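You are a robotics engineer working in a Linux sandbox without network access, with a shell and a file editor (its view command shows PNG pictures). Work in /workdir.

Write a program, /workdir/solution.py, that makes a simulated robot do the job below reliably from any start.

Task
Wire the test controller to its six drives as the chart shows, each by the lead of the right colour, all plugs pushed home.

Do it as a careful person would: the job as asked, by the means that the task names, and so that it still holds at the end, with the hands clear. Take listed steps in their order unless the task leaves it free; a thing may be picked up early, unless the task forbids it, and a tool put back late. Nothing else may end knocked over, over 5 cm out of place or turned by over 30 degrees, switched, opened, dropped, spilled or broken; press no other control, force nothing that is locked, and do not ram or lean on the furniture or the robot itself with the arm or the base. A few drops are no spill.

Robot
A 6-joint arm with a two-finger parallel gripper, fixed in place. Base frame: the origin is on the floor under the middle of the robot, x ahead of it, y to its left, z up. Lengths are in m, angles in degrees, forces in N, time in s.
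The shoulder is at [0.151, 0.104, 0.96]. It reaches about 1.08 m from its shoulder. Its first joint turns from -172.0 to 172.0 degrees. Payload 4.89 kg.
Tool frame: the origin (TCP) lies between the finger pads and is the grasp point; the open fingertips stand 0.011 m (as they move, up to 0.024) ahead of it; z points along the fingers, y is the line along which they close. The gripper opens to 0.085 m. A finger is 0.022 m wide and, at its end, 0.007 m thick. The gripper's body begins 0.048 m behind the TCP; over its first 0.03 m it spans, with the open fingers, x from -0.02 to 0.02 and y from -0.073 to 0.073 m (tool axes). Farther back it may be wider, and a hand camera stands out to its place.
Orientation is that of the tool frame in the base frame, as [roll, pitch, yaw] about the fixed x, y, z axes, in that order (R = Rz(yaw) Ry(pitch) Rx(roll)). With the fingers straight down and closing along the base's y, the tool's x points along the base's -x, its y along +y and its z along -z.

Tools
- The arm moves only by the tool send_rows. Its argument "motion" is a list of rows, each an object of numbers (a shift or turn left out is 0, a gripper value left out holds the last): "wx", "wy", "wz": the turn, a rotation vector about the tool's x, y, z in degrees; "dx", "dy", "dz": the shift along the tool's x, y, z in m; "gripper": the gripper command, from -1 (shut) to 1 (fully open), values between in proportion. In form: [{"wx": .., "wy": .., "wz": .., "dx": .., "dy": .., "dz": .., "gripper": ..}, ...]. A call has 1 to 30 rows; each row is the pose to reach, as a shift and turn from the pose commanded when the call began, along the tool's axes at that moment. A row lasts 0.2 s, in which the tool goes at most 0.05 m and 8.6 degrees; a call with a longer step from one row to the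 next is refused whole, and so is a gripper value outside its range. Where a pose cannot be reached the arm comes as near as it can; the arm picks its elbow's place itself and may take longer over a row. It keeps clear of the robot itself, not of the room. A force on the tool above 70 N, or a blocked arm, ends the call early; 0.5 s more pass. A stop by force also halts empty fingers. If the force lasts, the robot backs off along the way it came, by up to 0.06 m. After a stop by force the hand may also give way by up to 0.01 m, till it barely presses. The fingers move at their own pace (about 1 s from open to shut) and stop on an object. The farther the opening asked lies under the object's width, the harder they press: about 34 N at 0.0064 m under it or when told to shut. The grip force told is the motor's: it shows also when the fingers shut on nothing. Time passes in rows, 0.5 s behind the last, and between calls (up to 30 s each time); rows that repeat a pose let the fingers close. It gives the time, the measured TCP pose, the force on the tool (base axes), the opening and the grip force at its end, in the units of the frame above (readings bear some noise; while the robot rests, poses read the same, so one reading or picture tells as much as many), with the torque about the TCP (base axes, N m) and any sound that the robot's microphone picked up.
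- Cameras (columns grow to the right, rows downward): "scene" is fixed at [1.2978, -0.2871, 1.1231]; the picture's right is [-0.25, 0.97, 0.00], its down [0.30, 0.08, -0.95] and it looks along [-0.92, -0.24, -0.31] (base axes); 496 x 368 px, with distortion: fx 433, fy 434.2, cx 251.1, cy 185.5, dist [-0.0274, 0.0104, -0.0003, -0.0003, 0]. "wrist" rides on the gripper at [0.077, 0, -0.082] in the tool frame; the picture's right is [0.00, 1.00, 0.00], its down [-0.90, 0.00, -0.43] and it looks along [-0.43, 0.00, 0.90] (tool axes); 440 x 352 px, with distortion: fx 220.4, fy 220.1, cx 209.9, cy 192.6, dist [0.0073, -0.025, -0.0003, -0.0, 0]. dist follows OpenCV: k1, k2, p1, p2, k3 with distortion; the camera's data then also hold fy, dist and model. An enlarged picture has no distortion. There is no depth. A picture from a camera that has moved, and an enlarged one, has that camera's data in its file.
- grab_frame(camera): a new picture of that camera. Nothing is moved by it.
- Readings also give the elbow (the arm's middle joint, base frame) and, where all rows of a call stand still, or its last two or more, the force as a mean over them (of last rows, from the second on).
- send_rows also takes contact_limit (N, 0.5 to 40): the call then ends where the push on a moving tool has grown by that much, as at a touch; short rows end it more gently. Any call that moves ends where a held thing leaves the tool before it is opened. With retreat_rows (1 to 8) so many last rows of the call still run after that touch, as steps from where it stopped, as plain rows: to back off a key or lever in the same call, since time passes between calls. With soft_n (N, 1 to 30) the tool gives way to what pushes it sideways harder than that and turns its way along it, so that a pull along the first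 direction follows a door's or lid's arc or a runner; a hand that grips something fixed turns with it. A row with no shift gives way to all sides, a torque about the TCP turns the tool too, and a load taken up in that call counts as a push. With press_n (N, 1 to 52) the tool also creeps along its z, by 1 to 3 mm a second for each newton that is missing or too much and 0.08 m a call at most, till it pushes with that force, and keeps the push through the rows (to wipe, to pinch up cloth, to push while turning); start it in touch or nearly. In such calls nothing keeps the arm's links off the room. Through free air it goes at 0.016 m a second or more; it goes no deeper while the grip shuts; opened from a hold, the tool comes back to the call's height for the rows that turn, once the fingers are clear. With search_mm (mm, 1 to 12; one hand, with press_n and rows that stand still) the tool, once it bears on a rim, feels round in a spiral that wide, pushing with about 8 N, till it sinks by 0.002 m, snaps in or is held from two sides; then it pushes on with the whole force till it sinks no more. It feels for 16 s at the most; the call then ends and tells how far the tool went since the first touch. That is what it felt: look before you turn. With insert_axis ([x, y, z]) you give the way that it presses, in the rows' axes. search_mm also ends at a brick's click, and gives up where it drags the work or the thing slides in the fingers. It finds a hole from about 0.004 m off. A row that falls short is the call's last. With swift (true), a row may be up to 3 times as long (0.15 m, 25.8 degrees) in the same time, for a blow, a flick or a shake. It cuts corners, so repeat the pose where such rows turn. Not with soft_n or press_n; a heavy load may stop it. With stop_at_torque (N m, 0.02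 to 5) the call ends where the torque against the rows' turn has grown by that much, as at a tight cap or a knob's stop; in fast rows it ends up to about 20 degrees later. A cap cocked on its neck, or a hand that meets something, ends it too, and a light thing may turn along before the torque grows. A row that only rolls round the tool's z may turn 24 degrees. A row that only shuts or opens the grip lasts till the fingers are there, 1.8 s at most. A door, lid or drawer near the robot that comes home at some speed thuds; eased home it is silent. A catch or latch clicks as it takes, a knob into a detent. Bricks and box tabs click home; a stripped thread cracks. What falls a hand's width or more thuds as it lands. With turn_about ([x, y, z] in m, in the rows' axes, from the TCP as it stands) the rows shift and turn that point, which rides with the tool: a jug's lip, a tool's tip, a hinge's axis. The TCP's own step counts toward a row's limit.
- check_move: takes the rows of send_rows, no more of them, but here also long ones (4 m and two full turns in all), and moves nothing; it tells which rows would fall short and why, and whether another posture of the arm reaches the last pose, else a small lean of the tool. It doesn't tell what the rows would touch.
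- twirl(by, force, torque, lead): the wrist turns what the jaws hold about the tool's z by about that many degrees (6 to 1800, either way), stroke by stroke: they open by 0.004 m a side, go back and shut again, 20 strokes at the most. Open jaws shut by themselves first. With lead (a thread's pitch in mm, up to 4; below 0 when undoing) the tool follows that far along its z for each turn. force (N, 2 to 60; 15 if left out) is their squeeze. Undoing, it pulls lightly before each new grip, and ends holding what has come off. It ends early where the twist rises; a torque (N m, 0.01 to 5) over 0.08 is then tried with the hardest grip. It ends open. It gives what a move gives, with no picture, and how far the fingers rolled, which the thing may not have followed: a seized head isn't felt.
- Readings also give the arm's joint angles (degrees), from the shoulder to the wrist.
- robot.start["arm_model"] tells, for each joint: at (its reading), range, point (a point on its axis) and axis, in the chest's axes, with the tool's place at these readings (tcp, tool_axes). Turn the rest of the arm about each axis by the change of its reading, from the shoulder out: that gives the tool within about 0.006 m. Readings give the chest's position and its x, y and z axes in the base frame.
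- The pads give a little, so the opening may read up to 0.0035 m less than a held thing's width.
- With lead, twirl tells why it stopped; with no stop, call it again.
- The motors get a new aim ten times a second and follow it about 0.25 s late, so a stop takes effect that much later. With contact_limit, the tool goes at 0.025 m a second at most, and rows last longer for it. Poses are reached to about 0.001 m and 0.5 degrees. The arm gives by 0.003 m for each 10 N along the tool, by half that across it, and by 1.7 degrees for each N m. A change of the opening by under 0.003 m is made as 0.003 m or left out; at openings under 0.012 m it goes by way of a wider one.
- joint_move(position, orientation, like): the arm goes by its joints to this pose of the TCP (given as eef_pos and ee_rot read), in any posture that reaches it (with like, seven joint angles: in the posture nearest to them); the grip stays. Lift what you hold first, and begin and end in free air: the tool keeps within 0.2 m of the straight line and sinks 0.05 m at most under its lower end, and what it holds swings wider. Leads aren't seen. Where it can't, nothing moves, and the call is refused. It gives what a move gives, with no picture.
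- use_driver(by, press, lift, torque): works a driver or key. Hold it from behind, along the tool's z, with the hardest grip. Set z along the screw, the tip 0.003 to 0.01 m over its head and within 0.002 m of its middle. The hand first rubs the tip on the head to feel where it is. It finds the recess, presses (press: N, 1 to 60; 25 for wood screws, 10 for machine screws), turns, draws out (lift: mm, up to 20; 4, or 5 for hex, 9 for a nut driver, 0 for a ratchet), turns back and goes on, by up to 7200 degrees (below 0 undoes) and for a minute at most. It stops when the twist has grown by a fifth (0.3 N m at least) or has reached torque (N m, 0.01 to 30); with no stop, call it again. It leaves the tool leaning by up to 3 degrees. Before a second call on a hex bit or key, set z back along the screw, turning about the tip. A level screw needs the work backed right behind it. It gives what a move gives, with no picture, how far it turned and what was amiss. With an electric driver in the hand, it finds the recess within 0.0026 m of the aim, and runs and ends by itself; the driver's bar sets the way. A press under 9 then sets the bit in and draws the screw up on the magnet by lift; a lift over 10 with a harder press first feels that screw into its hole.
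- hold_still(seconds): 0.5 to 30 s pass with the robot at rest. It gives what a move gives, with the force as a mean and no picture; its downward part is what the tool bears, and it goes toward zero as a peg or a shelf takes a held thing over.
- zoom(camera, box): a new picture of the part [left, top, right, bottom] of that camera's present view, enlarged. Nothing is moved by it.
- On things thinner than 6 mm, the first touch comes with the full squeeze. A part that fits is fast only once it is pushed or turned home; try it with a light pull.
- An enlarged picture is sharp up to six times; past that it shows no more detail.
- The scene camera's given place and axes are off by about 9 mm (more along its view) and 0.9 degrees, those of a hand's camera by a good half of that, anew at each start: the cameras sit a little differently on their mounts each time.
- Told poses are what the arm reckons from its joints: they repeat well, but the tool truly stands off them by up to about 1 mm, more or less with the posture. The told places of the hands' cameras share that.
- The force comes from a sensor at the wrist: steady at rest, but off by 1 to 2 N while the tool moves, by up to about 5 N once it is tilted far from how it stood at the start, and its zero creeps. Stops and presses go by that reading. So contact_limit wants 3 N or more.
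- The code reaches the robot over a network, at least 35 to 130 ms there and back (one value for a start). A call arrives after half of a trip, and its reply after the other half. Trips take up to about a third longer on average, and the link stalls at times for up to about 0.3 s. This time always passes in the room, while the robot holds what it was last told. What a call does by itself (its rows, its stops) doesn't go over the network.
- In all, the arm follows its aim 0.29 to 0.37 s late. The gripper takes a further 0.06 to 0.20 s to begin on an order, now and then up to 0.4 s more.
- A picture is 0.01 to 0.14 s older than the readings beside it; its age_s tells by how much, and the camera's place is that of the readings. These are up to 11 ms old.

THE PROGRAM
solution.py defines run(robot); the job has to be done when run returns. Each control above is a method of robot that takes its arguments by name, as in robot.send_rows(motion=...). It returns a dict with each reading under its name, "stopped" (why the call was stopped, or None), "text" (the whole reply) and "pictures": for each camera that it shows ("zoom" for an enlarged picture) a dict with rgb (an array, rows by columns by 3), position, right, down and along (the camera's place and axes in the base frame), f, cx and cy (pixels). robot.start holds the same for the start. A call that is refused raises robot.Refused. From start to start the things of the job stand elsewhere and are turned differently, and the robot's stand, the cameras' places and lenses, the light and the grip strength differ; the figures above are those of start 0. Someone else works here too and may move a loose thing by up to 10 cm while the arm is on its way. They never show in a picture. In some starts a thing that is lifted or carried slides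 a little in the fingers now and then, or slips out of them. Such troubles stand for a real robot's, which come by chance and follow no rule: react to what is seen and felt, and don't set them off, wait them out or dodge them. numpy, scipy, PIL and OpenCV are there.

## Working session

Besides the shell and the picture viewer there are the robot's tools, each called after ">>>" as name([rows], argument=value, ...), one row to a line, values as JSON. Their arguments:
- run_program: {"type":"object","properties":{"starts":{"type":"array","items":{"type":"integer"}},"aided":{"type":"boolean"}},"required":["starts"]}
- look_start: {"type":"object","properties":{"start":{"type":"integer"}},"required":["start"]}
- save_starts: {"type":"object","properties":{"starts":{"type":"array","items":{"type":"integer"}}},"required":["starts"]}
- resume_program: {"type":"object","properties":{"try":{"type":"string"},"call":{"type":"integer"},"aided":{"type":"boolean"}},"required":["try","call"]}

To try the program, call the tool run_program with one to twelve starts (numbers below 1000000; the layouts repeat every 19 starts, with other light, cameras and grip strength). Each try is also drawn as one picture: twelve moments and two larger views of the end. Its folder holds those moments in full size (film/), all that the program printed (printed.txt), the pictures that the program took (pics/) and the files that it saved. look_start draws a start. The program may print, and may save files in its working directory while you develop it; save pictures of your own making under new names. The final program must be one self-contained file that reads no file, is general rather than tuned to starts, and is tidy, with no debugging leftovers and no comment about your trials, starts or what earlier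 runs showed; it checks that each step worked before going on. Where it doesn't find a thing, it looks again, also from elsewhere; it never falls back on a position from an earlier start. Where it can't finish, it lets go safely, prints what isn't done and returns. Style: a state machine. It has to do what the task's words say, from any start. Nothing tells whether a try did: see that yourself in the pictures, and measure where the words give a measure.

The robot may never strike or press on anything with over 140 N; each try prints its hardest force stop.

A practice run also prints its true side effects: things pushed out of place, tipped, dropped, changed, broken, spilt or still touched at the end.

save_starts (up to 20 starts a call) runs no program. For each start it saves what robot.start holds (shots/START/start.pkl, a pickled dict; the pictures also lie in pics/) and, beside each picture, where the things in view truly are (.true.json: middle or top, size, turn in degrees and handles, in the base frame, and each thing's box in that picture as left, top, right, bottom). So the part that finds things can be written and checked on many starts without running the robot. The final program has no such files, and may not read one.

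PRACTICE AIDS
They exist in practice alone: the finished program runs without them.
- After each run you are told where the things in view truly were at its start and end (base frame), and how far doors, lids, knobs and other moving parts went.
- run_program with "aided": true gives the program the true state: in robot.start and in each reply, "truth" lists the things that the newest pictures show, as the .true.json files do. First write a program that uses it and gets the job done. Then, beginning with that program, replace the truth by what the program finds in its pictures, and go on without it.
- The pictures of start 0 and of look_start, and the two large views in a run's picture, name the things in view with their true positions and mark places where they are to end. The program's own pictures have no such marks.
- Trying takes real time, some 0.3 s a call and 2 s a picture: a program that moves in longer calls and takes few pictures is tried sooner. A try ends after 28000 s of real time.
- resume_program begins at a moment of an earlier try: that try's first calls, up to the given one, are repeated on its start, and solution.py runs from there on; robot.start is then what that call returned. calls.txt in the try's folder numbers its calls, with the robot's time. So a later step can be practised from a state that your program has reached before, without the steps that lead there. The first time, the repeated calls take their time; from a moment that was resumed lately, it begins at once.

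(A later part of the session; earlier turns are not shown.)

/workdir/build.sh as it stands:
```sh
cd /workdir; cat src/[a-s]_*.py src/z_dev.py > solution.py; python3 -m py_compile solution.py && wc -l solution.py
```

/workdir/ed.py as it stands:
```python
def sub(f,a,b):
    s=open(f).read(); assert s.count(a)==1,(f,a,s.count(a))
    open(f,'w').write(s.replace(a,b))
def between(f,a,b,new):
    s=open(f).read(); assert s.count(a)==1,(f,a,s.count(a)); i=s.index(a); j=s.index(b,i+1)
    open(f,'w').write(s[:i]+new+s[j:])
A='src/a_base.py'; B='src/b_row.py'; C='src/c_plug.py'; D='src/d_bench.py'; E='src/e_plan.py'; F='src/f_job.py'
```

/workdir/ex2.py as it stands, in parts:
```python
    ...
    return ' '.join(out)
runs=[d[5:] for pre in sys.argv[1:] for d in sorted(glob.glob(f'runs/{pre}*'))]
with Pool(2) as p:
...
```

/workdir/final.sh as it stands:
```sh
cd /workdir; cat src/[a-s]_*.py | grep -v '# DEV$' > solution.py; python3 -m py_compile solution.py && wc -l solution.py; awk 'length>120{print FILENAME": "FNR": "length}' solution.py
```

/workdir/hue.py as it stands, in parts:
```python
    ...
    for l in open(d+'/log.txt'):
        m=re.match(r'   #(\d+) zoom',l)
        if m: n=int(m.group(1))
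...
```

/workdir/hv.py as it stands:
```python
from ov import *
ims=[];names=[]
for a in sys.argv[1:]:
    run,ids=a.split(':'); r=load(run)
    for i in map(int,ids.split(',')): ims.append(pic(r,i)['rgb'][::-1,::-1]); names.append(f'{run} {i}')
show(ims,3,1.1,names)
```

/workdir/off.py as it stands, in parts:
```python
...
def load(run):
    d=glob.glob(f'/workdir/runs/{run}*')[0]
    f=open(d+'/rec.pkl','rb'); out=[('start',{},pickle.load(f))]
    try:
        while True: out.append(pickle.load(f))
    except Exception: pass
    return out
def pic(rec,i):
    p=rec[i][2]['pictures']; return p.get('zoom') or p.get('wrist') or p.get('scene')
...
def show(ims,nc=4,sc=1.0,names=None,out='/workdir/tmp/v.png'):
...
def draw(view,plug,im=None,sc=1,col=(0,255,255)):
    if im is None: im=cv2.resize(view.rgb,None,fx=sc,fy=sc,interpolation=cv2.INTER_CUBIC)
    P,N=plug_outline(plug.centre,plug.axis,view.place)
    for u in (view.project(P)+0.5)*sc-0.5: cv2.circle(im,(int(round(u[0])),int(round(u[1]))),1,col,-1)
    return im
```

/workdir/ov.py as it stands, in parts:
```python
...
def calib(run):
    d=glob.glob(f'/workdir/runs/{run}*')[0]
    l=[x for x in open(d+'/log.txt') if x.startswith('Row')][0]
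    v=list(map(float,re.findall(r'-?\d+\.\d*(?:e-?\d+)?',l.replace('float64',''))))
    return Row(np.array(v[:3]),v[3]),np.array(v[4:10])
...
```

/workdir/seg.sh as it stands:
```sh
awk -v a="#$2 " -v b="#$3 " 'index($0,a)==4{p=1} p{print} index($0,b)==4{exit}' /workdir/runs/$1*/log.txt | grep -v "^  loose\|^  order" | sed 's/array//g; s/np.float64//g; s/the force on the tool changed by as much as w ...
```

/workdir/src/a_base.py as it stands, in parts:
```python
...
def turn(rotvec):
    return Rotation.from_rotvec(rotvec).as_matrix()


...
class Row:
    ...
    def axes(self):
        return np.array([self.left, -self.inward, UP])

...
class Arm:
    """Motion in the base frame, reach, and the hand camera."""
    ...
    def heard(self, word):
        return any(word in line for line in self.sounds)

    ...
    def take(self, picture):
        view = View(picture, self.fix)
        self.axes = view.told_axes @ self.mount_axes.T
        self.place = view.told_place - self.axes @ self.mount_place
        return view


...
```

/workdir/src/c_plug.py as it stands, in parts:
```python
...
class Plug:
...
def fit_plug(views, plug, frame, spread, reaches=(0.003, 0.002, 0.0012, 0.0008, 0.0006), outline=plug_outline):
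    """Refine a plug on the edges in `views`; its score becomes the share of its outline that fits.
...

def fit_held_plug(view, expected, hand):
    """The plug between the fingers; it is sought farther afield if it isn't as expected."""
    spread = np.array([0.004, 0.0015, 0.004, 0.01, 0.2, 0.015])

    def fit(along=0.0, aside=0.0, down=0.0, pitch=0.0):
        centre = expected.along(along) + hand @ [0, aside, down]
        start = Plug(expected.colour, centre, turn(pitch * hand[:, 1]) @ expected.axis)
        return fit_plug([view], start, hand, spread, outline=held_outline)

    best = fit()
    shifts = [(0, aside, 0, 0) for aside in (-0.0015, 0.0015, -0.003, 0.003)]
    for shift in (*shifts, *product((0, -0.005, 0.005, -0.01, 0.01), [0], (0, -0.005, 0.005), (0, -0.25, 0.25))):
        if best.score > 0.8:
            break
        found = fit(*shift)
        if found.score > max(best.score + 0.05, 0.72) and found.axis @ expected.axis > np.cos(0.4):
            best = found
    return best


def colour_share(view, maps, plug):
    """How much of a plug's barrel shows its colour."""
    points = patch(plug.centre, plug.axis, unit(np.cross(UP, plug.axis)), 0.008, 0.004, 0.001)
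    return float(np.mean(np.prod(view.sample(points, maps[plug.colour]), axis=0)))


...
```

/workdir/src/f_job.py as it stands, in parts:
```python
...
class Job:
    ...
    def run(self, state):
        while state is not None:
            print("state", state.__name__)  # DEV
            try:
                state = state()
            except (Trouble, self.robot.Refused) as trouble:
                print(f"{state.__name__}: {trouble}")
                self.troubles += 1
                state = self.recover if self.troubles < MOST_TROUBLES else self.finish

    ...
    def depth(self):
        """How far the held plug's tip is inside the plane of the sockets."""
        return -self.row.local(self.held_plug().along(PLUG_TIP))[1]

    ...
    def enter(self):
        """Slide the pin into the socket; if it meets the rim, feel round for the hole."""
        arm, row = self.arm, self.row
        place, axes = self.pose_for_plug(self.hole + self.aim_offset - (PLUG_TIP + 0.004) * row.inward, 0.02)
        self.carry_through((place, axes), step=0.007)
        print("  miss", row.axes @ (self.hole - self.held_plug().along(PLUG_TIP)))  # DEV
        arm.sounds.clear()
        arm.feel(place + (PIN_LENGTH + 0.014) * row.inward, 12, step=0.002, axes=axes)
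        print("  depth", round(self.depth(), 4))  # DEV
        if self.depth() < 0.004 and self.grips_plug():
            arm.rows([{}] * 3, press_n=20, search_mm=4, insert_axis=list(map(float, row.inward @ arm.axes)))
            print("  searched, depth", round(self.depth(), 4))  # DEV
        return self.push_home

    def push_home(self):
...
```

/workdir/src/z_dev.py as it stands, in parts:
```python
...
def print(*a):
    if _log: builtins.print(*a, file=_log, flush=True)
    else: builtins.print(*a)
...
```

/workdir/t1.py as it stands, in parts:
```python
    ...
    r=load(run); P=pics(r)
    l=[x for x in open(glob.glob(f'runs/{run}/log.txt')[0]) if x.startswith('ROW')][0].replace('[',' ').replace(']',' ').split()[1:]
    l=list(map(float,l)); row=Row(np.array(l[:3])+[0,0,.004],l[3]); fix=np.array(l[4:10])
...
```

View /workdir/tmp/v.png

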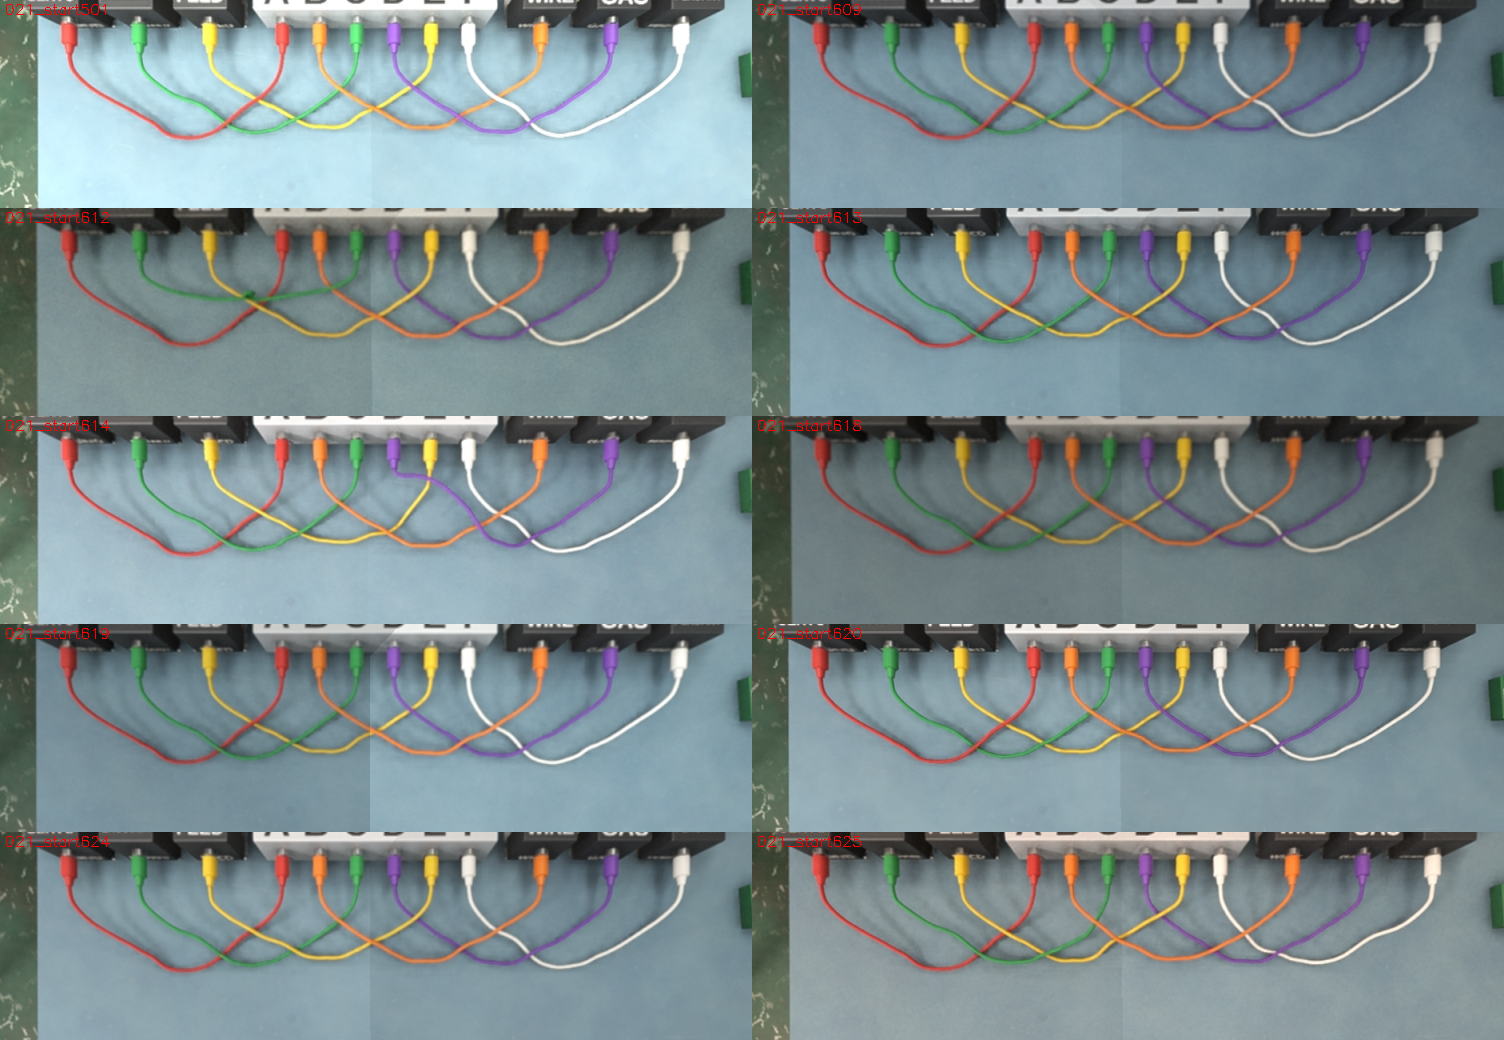

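```bash
cd /workdir; bash seg.sh 021_start620 292 304 240 | grep -v "^state"; python3 hv.py 021_start614:297,301,303,310 020_start506:264,267,269,276 021_start620:302
```

```text
   #292 t=572.5 send n=9 {'contact_limit': 6} p=[0.191, -0.3962, 0.7707] r=[179.8, 0.4, -19.6] F=[-0.9, 0.5, 0.7] gap=0.0223  
   #293 t=573.7 send n=2 {'contact_limit': 4} p=[0.1904, -0.3959, 0.7691] r=[-179.9, 0.1, -19.2] F=[-0.5, 0.6, 0.3] gap=0.0223 row 2: LIMIT 
  touch -0.0023
   #294 t=574.6 send n=1  p=[0.1905, -0.396, 0.7701] r=[-179.9, 0.1, -19.2] F=[-0.3, 0.4, 0.0] gap=0.0223  
   #295 t=575.9 send n=1  p=[0.1904, -0.396, 0.7701] r=[179.8, -0.3, -19.2] F=[-0.25, -0.01, 0.15] gap=0.0157  
   #296 zoom
  held (([0.0083, 0.0004, 0.0188]), ([-0.9954,  0.    ,  0.0954])) 0.78 was (([-0.0003,  0.0004,  0.0193]), ([-0.9957, -0.    ,  0.0927])) seen [0.0083 0.0004 0.0188] [-0.9954  0.0014  0.0954]
   #297 t=581.7 send n=21  p=[0.1986, -0.4573, 1.1703] r=[179.9, 5.5, 89.9] F=[-0.4, 0.2, -0.5] gap=0.0157  
   #298 t=584.8 send n=12  p=[0.5258, -0.4417, 1.1684] r=[-179.9, 5.5, 89.8] F=[-0.6, -0.3, -0.7] gap=0.0157  
   #299 t=590.4 send n=24  p=[0.2288, -0.5114, 0.8556] r=[-179.9, 5.5, 89.8] F=[0.3, -0.2, 0.5] gap=0.0157  
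   #300 t=591.7 send n=3  p=[0.2293, -0.527, 0.8553] r=[-179.9, 5.5, 90.3] F=[0.2, 0.0, -0.1] gap=0.0157  
   #301 t=594.7 send n=6 {'contact_limit': 4.5} p=[0.2301, -0.5264, 0.7956] r=[-179.9, 5.5, 89.8] F=[-0.1, -0.4, 0.7] gap=0.0157  
   #302 zoom
  held (([0.0083, 0.0004, 0.0188]), ([-0.9954,  0.    ,  0.0954])) 0.87 was (([0.0083, 0.0004, 0.0188]), ([-0.9954,  0.    ,  0.0954])) seen [0.0084 0.0004 0.0185] [-0.9955 -0.0044  0.095 ]
line_up: the plug sits badly in the fingers
   #303 t=596.4 send n=4  p=[0.2298, -0.5102, 0.7956] r=[-179.9, 5.5, 89.8] F=[-0.1, -0.4, 0.3] gap=0.0157  
  aside [-0.2    0.07   0.008]
   #304 t=597.5 send n=2 {'contact_limit': 7} p=[0.2296, -0.5049, 0.7955] r=[179.8, 5.2, 90.1] F=[-0.2, -0.1, 0.0] gap=0.0157  
```

View /workdir/tmp/v.png

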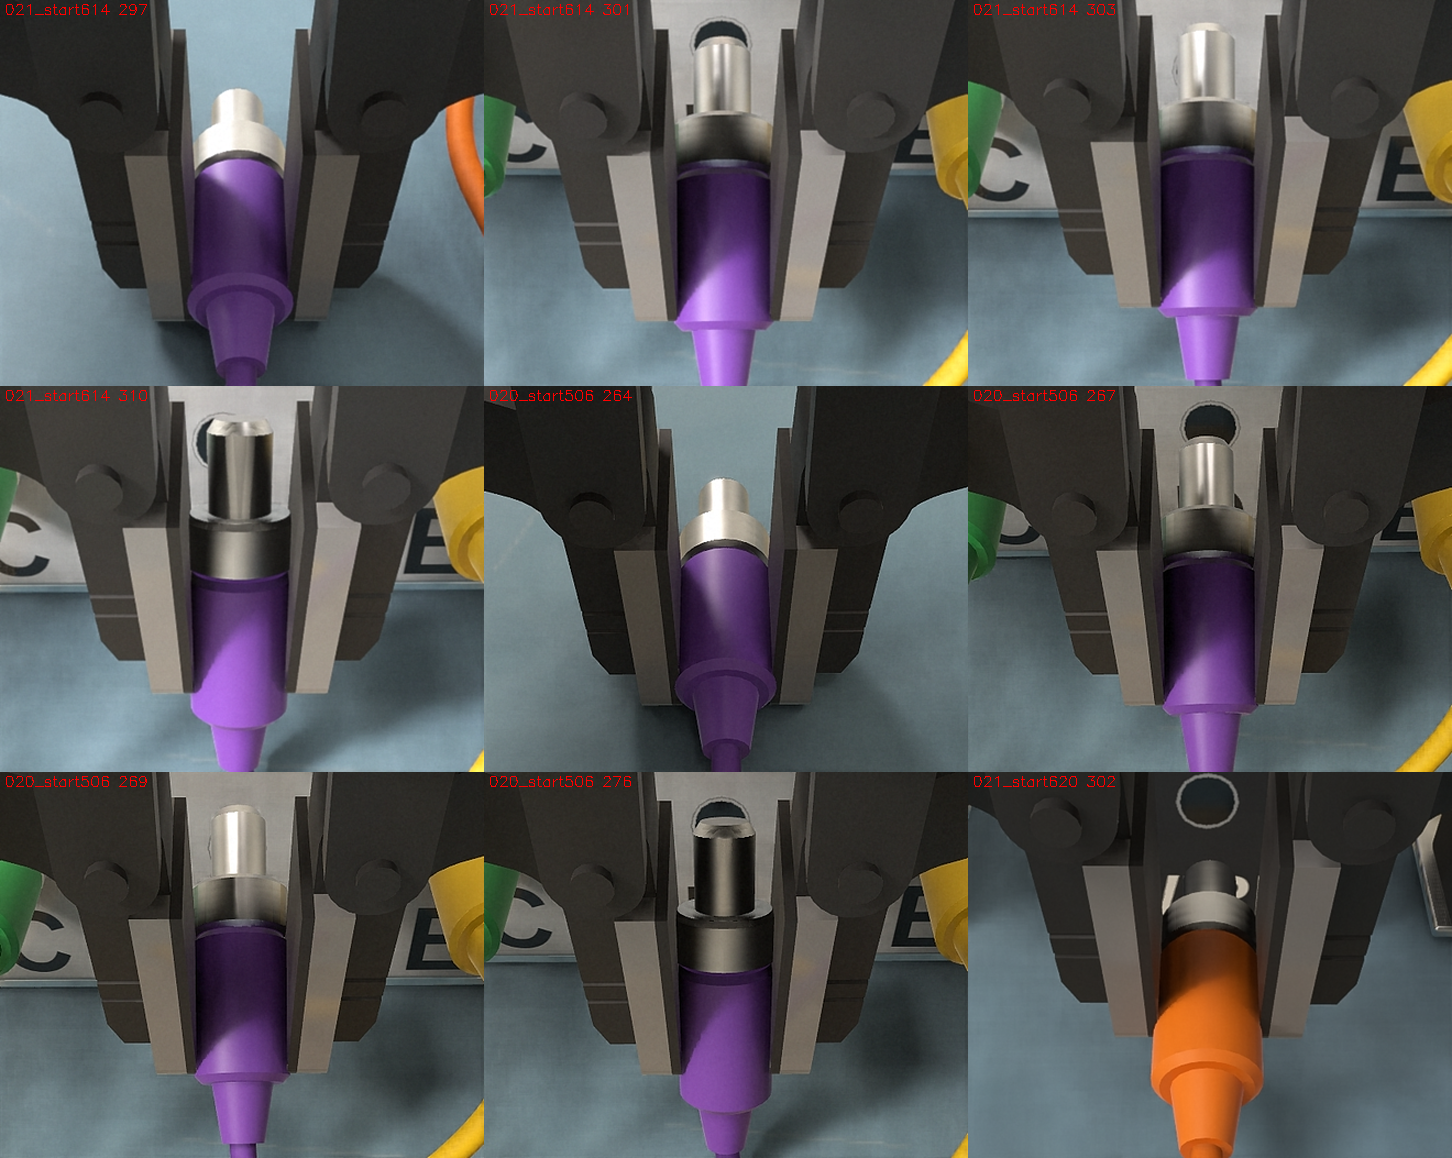

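```bash
cd /workdir; cat > hf.py <<'EOF'
from ov import *
def handpose(r,i):
    a=Arm(type('R',(),{'start':r[0][2]})); return a
ims=[];names=[]
for run,i,c in (('021_start614',301,'purple'),('020_start506',267,'purple'),('021_start614',310,'purple')):
    r=load(run); row,fix=calib(run); a=handpose(r,i); a.fix=fix; v=a.take(pic(r,i))
    res=[]
    for pitch in (0,-0.25,0.25,-0.5,0.5,-0.75,0.75,-1,1):
        for along in (0,-0.005,0.005):
          for down in (0,-0.005,0.005):
            ax=turn(pitch*a.axes[:,1])@(a.axes@[-1,0,0.]); e=Plug(c,a.place+a.axes@[along,0,0.0167+down],ax)
            f=fit_plug([v],e,a.axes,np.array([0.004, 0.0015, 0.004, 0.01, 0.2, 0.015]),outline=held_outline)
            res.append((f.score,pitch,along,down,f))
    res.sort(key=lambda x:-x[0])
    for s,p,al,dn,f in res[:4]: print(run,i,round(s,2),p,al,dn,(f.centre-a.place)@a.axes,f.axis@a.axes)
    old=fit_held_plug(v,Plug(c,a.place+a.axes@[0,0,0.0167],a.axes@[-1,0,0.]),a.axes)
    for f in (old,res[0][4]):
        ims.append(draw(v,f)[::-1,::-1]); names.append(f'{i} {f.score:.2f} {np.degrees(np.arcsin((f.axis@a.axes)[2])):.0f}')
show(ims,3,1.1,names)
EOF
python3 hf.py
```

```text
021_start614 301 0.81 0.75 -0.005 -0.005 [-0.0037 -0.0001  0.0125] [-0.7153 -0.0002  0.6988]
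021_start614 301 0.79 0.75 0 -0.005 [-0.0007  0.      0.0096] [-0.7153  0.0017  0.6988]
021_start614 301 0.75 -0.5 0 0 [ 0.0006 -0.0001  0.0174] [-0.8604  0.003  -0.5097]
021_start614 301 0.75 -0.75 0 0.005 [-0.0019 -0.      0.0202] [-0.8097 -0.0017 -0.5869]
020_start506 267 0.84 0.75 0 -0.005 [-0.0019  0.0006  0.0107] [-0.7059  0.0004  0.7083]
020_start506 267 0.81 0.75 -0.005 0 [-0.0059  0.0008  0.0148] [-0.7065 -0.0001  0.7077]
020_start506 267 0.8 -0.5 0 0 [0.0007 0.0007 0.0175] [-0.8795  0.0073 -0.4758]
020_start506 267 0.78 -0.75 -0.005 0.005 [-0.0028  0.0009  0.0214] [-0.8214  0.002  -0.5703]
021_start614 310 0.8 -0.75 0.005 0 [ 0.0024 -0.0002  0.0196] [-0.5525 -0.003  -0.8335]
021_start614 310 0.77 -1 0.005 0 [ 0.0036 -0.0001  0.0175] [-0.5062 -0.0013 -0.8624]
021_start614 310 0.77 -1 0 0.005 [ 0.0001 -0.0001  0.0236] [-0.6177  0.0001 -0.7864]
021_start614 310 0.76 -1 0 0 [ 0.0031 -0.0001  0.0182] [-0.5163 -0.0016 -0.8564]
```

View /workdir/tmp/v.png

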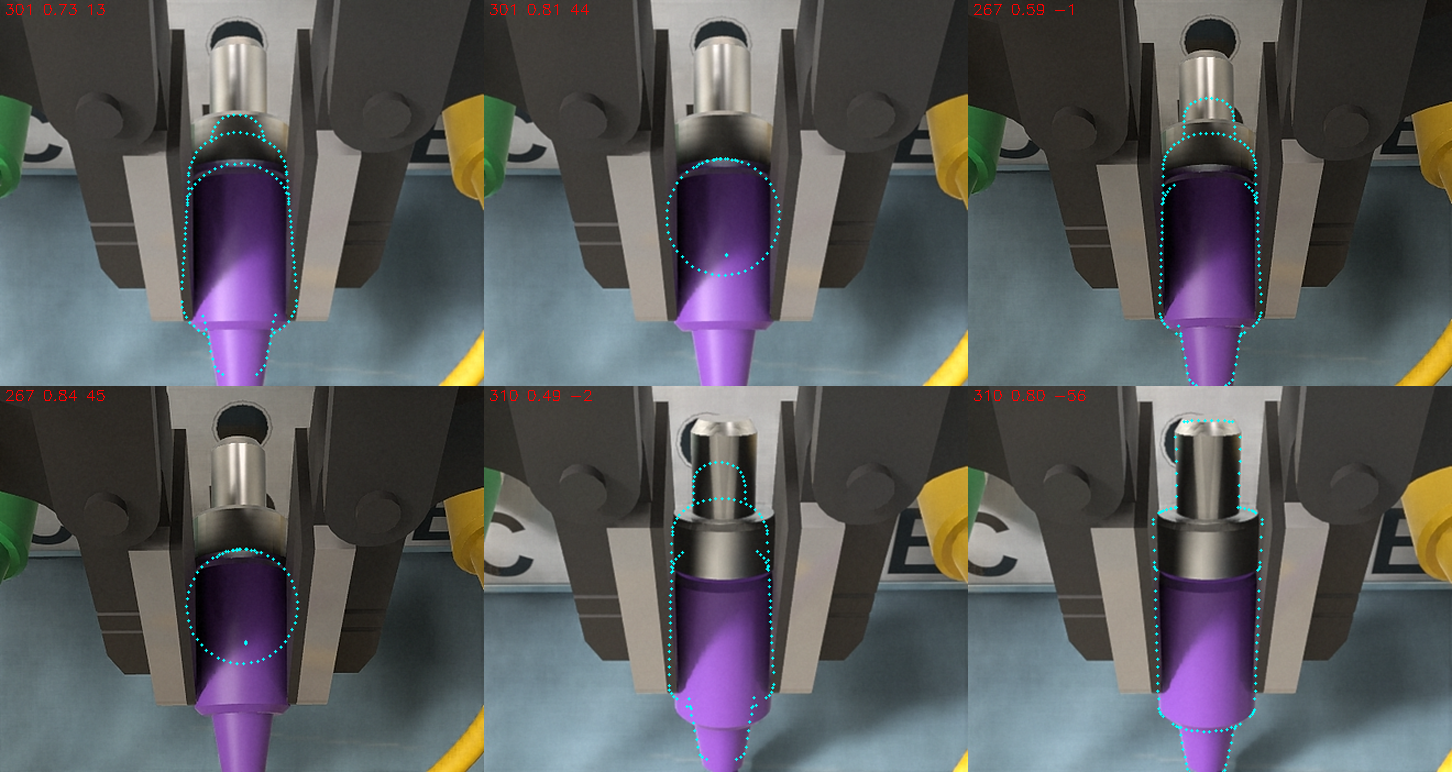

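```bash
cd /workdir; cp src/c_plug.py tmp/c_plug_old.py; python3 - <<'EOF'
from ed import *
between(C,'    best = fit()\n    shifts =','def colour_share','''    def merit(plug):
        return plug.score - 10 * np.linalg.norm(plug.centre - expected.centre)

    best = fit()
    asides = [(0, aside, 0, 0) for aside in (-0.0015, 0.0015, -0.003, 0.003)]
    swings = [(0, 0, 0, pitch) for pitch in (-0.3, -0.5, -0.7, -0.9)]
    slides = product((0, -0.005, 0.005, -0.01, 0.01), [0], (0, -0.005, 0.005), (0, -0.25, 0.25))
    for shift in (*asides, *swings, *slides):
        if best.score > 0.8:
            break
        found = fit(*shift)
        if found.score > 0.72 and merit(found) > merit(best) + 0.03 and (found.axis - expected.axis) @ hand[:, 2] < 0.4:
            best = found
    return best


''')
sub(C,'''"""The plug between the fingers; it is sought farther afield if it isn't as expected."""''','''"""The plug between the fingers. If it isn't as expected, it may have slid, or its cord may have swung it."""''')
sub(F,'''            print("  searched, depth", round(self.depth(), 4))  # DEV
        return self.push_home
''','''            print("  searched, depth", round(self.depth(), 4))  # DEV
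        return self.push_home if self.depth() > 0.004 or arm.heard("snap") else self.back_out
''')
EOF
cat > hc.py <<'EOF'
from ov import *
from multiprocessing import Pool
new=fit_held_plug
src=open('tmp/c_plug_old.py').read(); G=dict(vars(sys.modules['off'])); exec(src[src.index('def fit_held_plug'):src.index('def colour_share')],G); old=G['fit_held_plug']
def work(run):
    r=load(run); row,fix=calib(run); a=Arm(type('R',(),{'start':r[0][2]})); a.fix=fix; out=[]; cnt=0
    last=None
    for l in open(f'runs/{run}/log.txt'):
        m=re.match(r'   #(\d+) zoom',l)
        if m: n=int(m.group(1))
        if l.startswith('state'): state=l.split()[1]
        if l.startswith('  held') or (l.startswith('  unclear') and state=='line_up'):
            if l.startswith('  held'):
                x=np.array(list(map(float,re.findall(r'-?\d+\.\d*(?:e-?\d+)?',l)))); last=x[:6]; exp=x[7:13]; s=x[6]
            else: exp=last; s=0
            cnt+=1
            if s>0.8 and abs(exp-last).max()<1e-3: continue
            v=a.take(pic(r,n)); e=Plug('red',a.place+a.axes@exp[:3],a.axes@exp[3:])
            o,w=old(v,e,a.axes),new(v,e,a.axes)
            d=lambda f: f'{f.score:.2f} {np.round(1000*(f.centre-e.centre)@a.axes,1)} {np.degrees(np.arcsin((f.axis@a.axes)[2])-np.arcsin(exp[5])):.0f}'
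            if np.linalg.norm(o.centre-w.centre)>0.001 or o.axis@w.axis<np.cos(0.04): out.append(f'{run}:{n} {state} old {d(o)} new {d(w)}')
    return out
runs=[d[5:] for pre in sys.argv[1:] for d in sorted(glob.glob(f'runs/{pre}*'))]
with Pool(2) as p:
    for o in p.imap(work,runs):
        for l in o: print(l)
EOF
time python3 hc.py 018 019 020 021
```

```text
018_start308:190 line_up old 0.47 [ 1.7 -0.2  0.2] -1 new 0.74 [1.9 0.1 2.4] -36
018_start308:192 line_up old 0.63 [ 0.8  0.1 -0.6] -1 new 0.92 [-2.2  0.7  3.8] -48
018_start321:560 take_plug old 0.74 [-0.5 -0.3 -3.7] 2 new 0.77 [-2.9 -0.4 -1. ] 0
020_start506:267 line_up old 0.72 [ 5.5 -0.  -5. ] 13 new 0.80 [1.1 0.  1. ] -28
020_start506:269 line_up old 0.67 [ 0.7 -0.  -0.6] -2 new 0.72 [-2.1  0.   2.1] -30
021_start614:301 line_up old 0.74 [ 5.5  0.2 -6. ] 12 new 0.76 [0.6 0.1 0.6] -31
real	0m50.879s
user	1m16.439s
sys	0m22.924s
```

```bash
cd /workdir; grep -l Traceback runs/*/log.txt; grep -h "^[a-z_]*: " runs/01[89]*/log.txt runs/02*/log.txt | sort | uniq -c | sort -rn; bash seg.sh 021_start501 112 126 230 | grep -v "zoom$"
```

```text
     34 check_sockets: a move fell short (None)
     31 drag_cord: the green lead can't be taken anywhere
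     13 line_up: the plug sits badly in the fingers
      6 take_plug: the fingers land on something
      5 take_plug: the plug has moved
      5 inspect: the plug is no longer there
      4 take_plug: the fingers don't hold the plug alone
      3 let_go: a move fell short (None)
      2 lay_out: a move fell short (stopped in row 5: the held thing left the tool; the commanded pose is now the measured one)
      1 lay_out: a move fell short (stopped in row 8: the held thing left the tool; the commanded pose is now the measured one)
      1 inspect: the plug doesn't lie flat and free
      1 find_controller: the controller isn't found
      1 drag_cord: the fingers don't hold the cord alone
      1 carry: the plug has slipped
      1 back_out: a move fell short (None)
   #112 t=212.6 send n=3  p=[0.4828, 0.8137, 0.791] r=[175.7, -0.2, -179.9] F=[0.0, -0.1, 0.2] gap=0.0154  
  miss [-0.0005 -0.0044  0.0012]
   #113 t=214.4 send n=14 {'contact_limit': 12} p=[0.4898, 0.8137, 0.7925] r=[175.7, -0.1, -179.9] F=[-0.5, -0.8, 2.2] gap=0.0154 row 7: LIMIT 
  depth 0.0027
   #114 t=217.4 send n=3 {'press_n': 20, 'search_mm': 4} p=[0.4962, 0.8137, 0.7935] r=[176.3, -2.4, -179.6] F=[-8.26, -2.03, 2.51] gap=0.0154 row 3: it sank and bears again, or is held from two sides;  ['the tool went since the fi
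  searched, depth 0.0084
state push_home
   #115 t=219.0 send n=10 {'contact_limit': 18} p=[0.4962, 0.8138, 0.7935] r=[176.4, -2.4, -179.6] F=[-1.2, 0.1, 0.4] gap=0.0154 row 5: LIMIT 
  depth 0.0084
   #116 t=221.0 send n=10 {'contact_limit': 28} p=[0.4971, 0.8141, 0.7931] r=[176.5, -2.9, -179.6] F=[-2.6, -0.1, 0.0] gap=0.0157 row 7: LIMIT 
  depth 0.0091
state back_out
   #117 t=223.4 send n=8  p=[0.4713, 0.8137, 0.7923] r=[176.1, -2.3, -179.6] F=[0.7, 0.0, 1.0] gap=0.0154  
  backed out
state line_up
  held (([ 0.0001, -0.0001,  0.0164]), ([-1., -0.,  0.])) 0.95 was (([ 0.0001, -0.0001,  0.0164]), ([-1., -0.,  0.])) seen [ 0.0001 -0.0001  0.0153] [-1.     -0.0005  0.0076]
  hole [-0.0006  0.      0.0009]
state enter
   #119 t=224.8 send n=3  p=[0.4828, 0.8137, 0.7922] r=[176.0, 0.2, -179.8] F=[-0.1, 0.7, 0.3] gap=0.0154  
  miss [-0.0007 -0.0043 -0.0002]
   #120 t=227.7 send n=14 {'contact_limit': 12} p=[0.4959, 0.814, 0.7922] r=[176.2, -0.3, -179.8] F=[0.7, 0.5, 0.3] gap=0.0154 row 12: the force on the tool changed by as much as was ask 
  depth 0.0087
state push_home
   #121 t=229.8 send n=10 {'contact_limit': 18} p=[0.4999, 0.8137, 0.792] r=[176.0, -0.1, -179.7] F=[-1.4, -0.2, 1.0] gap=0.0154 row 8: LIMIT ['heard: snap']
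  depth 0.0128
state let_go
   #122 t=231.0 send n=1  p=[0.5006, 0.8132, 0.7916] r=[176.0, -0.1, -179.8] F=[-0.3, 0.34, 0.46] gap=0.0259  
   #123 t=234.5 send n=8 {'contact_limit': 6} p=[0.5004, 0.8078, 0.8612] r=[176.0, -0.1, -179.8] F=[-0.2, -0.3, 0.6] gap=0.0259  
state survey
   #124 t=237.7 send n=12  p=[0.3948, 0.5308, 1.1706] r=[179.8, -6.9, 179.9] F=[-0.3, 0.5, 0.5] gap=0.0259  
```

```bash
cd /workdir; python3 - <<'EOF'
from ed import *
sub(F,'''            except (Trouble, self.robot.Refused) as trouble:
                print(f"{state.__name__}: {trouble}")''','''            except (Trouble, self.robot.Refused, ValueError, IndexError) as trouble:
                if not isinstance(trouble, (Trouble, self.robot.Refused)): print(traceback.format_exc())  # DEV
                print(f"{state.__name__}: {trouble}")''')
EOF
bash final.sh; bash build.sh; cp src/* bak/v21/; python3 -c "
print([703+l for l in (0,2,3,7,8,9,11,13,14,15,17,18)], 703%19)"
```

```text
1954 solution.py
2027 solution.py
[703, 705, 706, 710, 711, 712, 714, 716, 717, 718, 720, 721] 0
```

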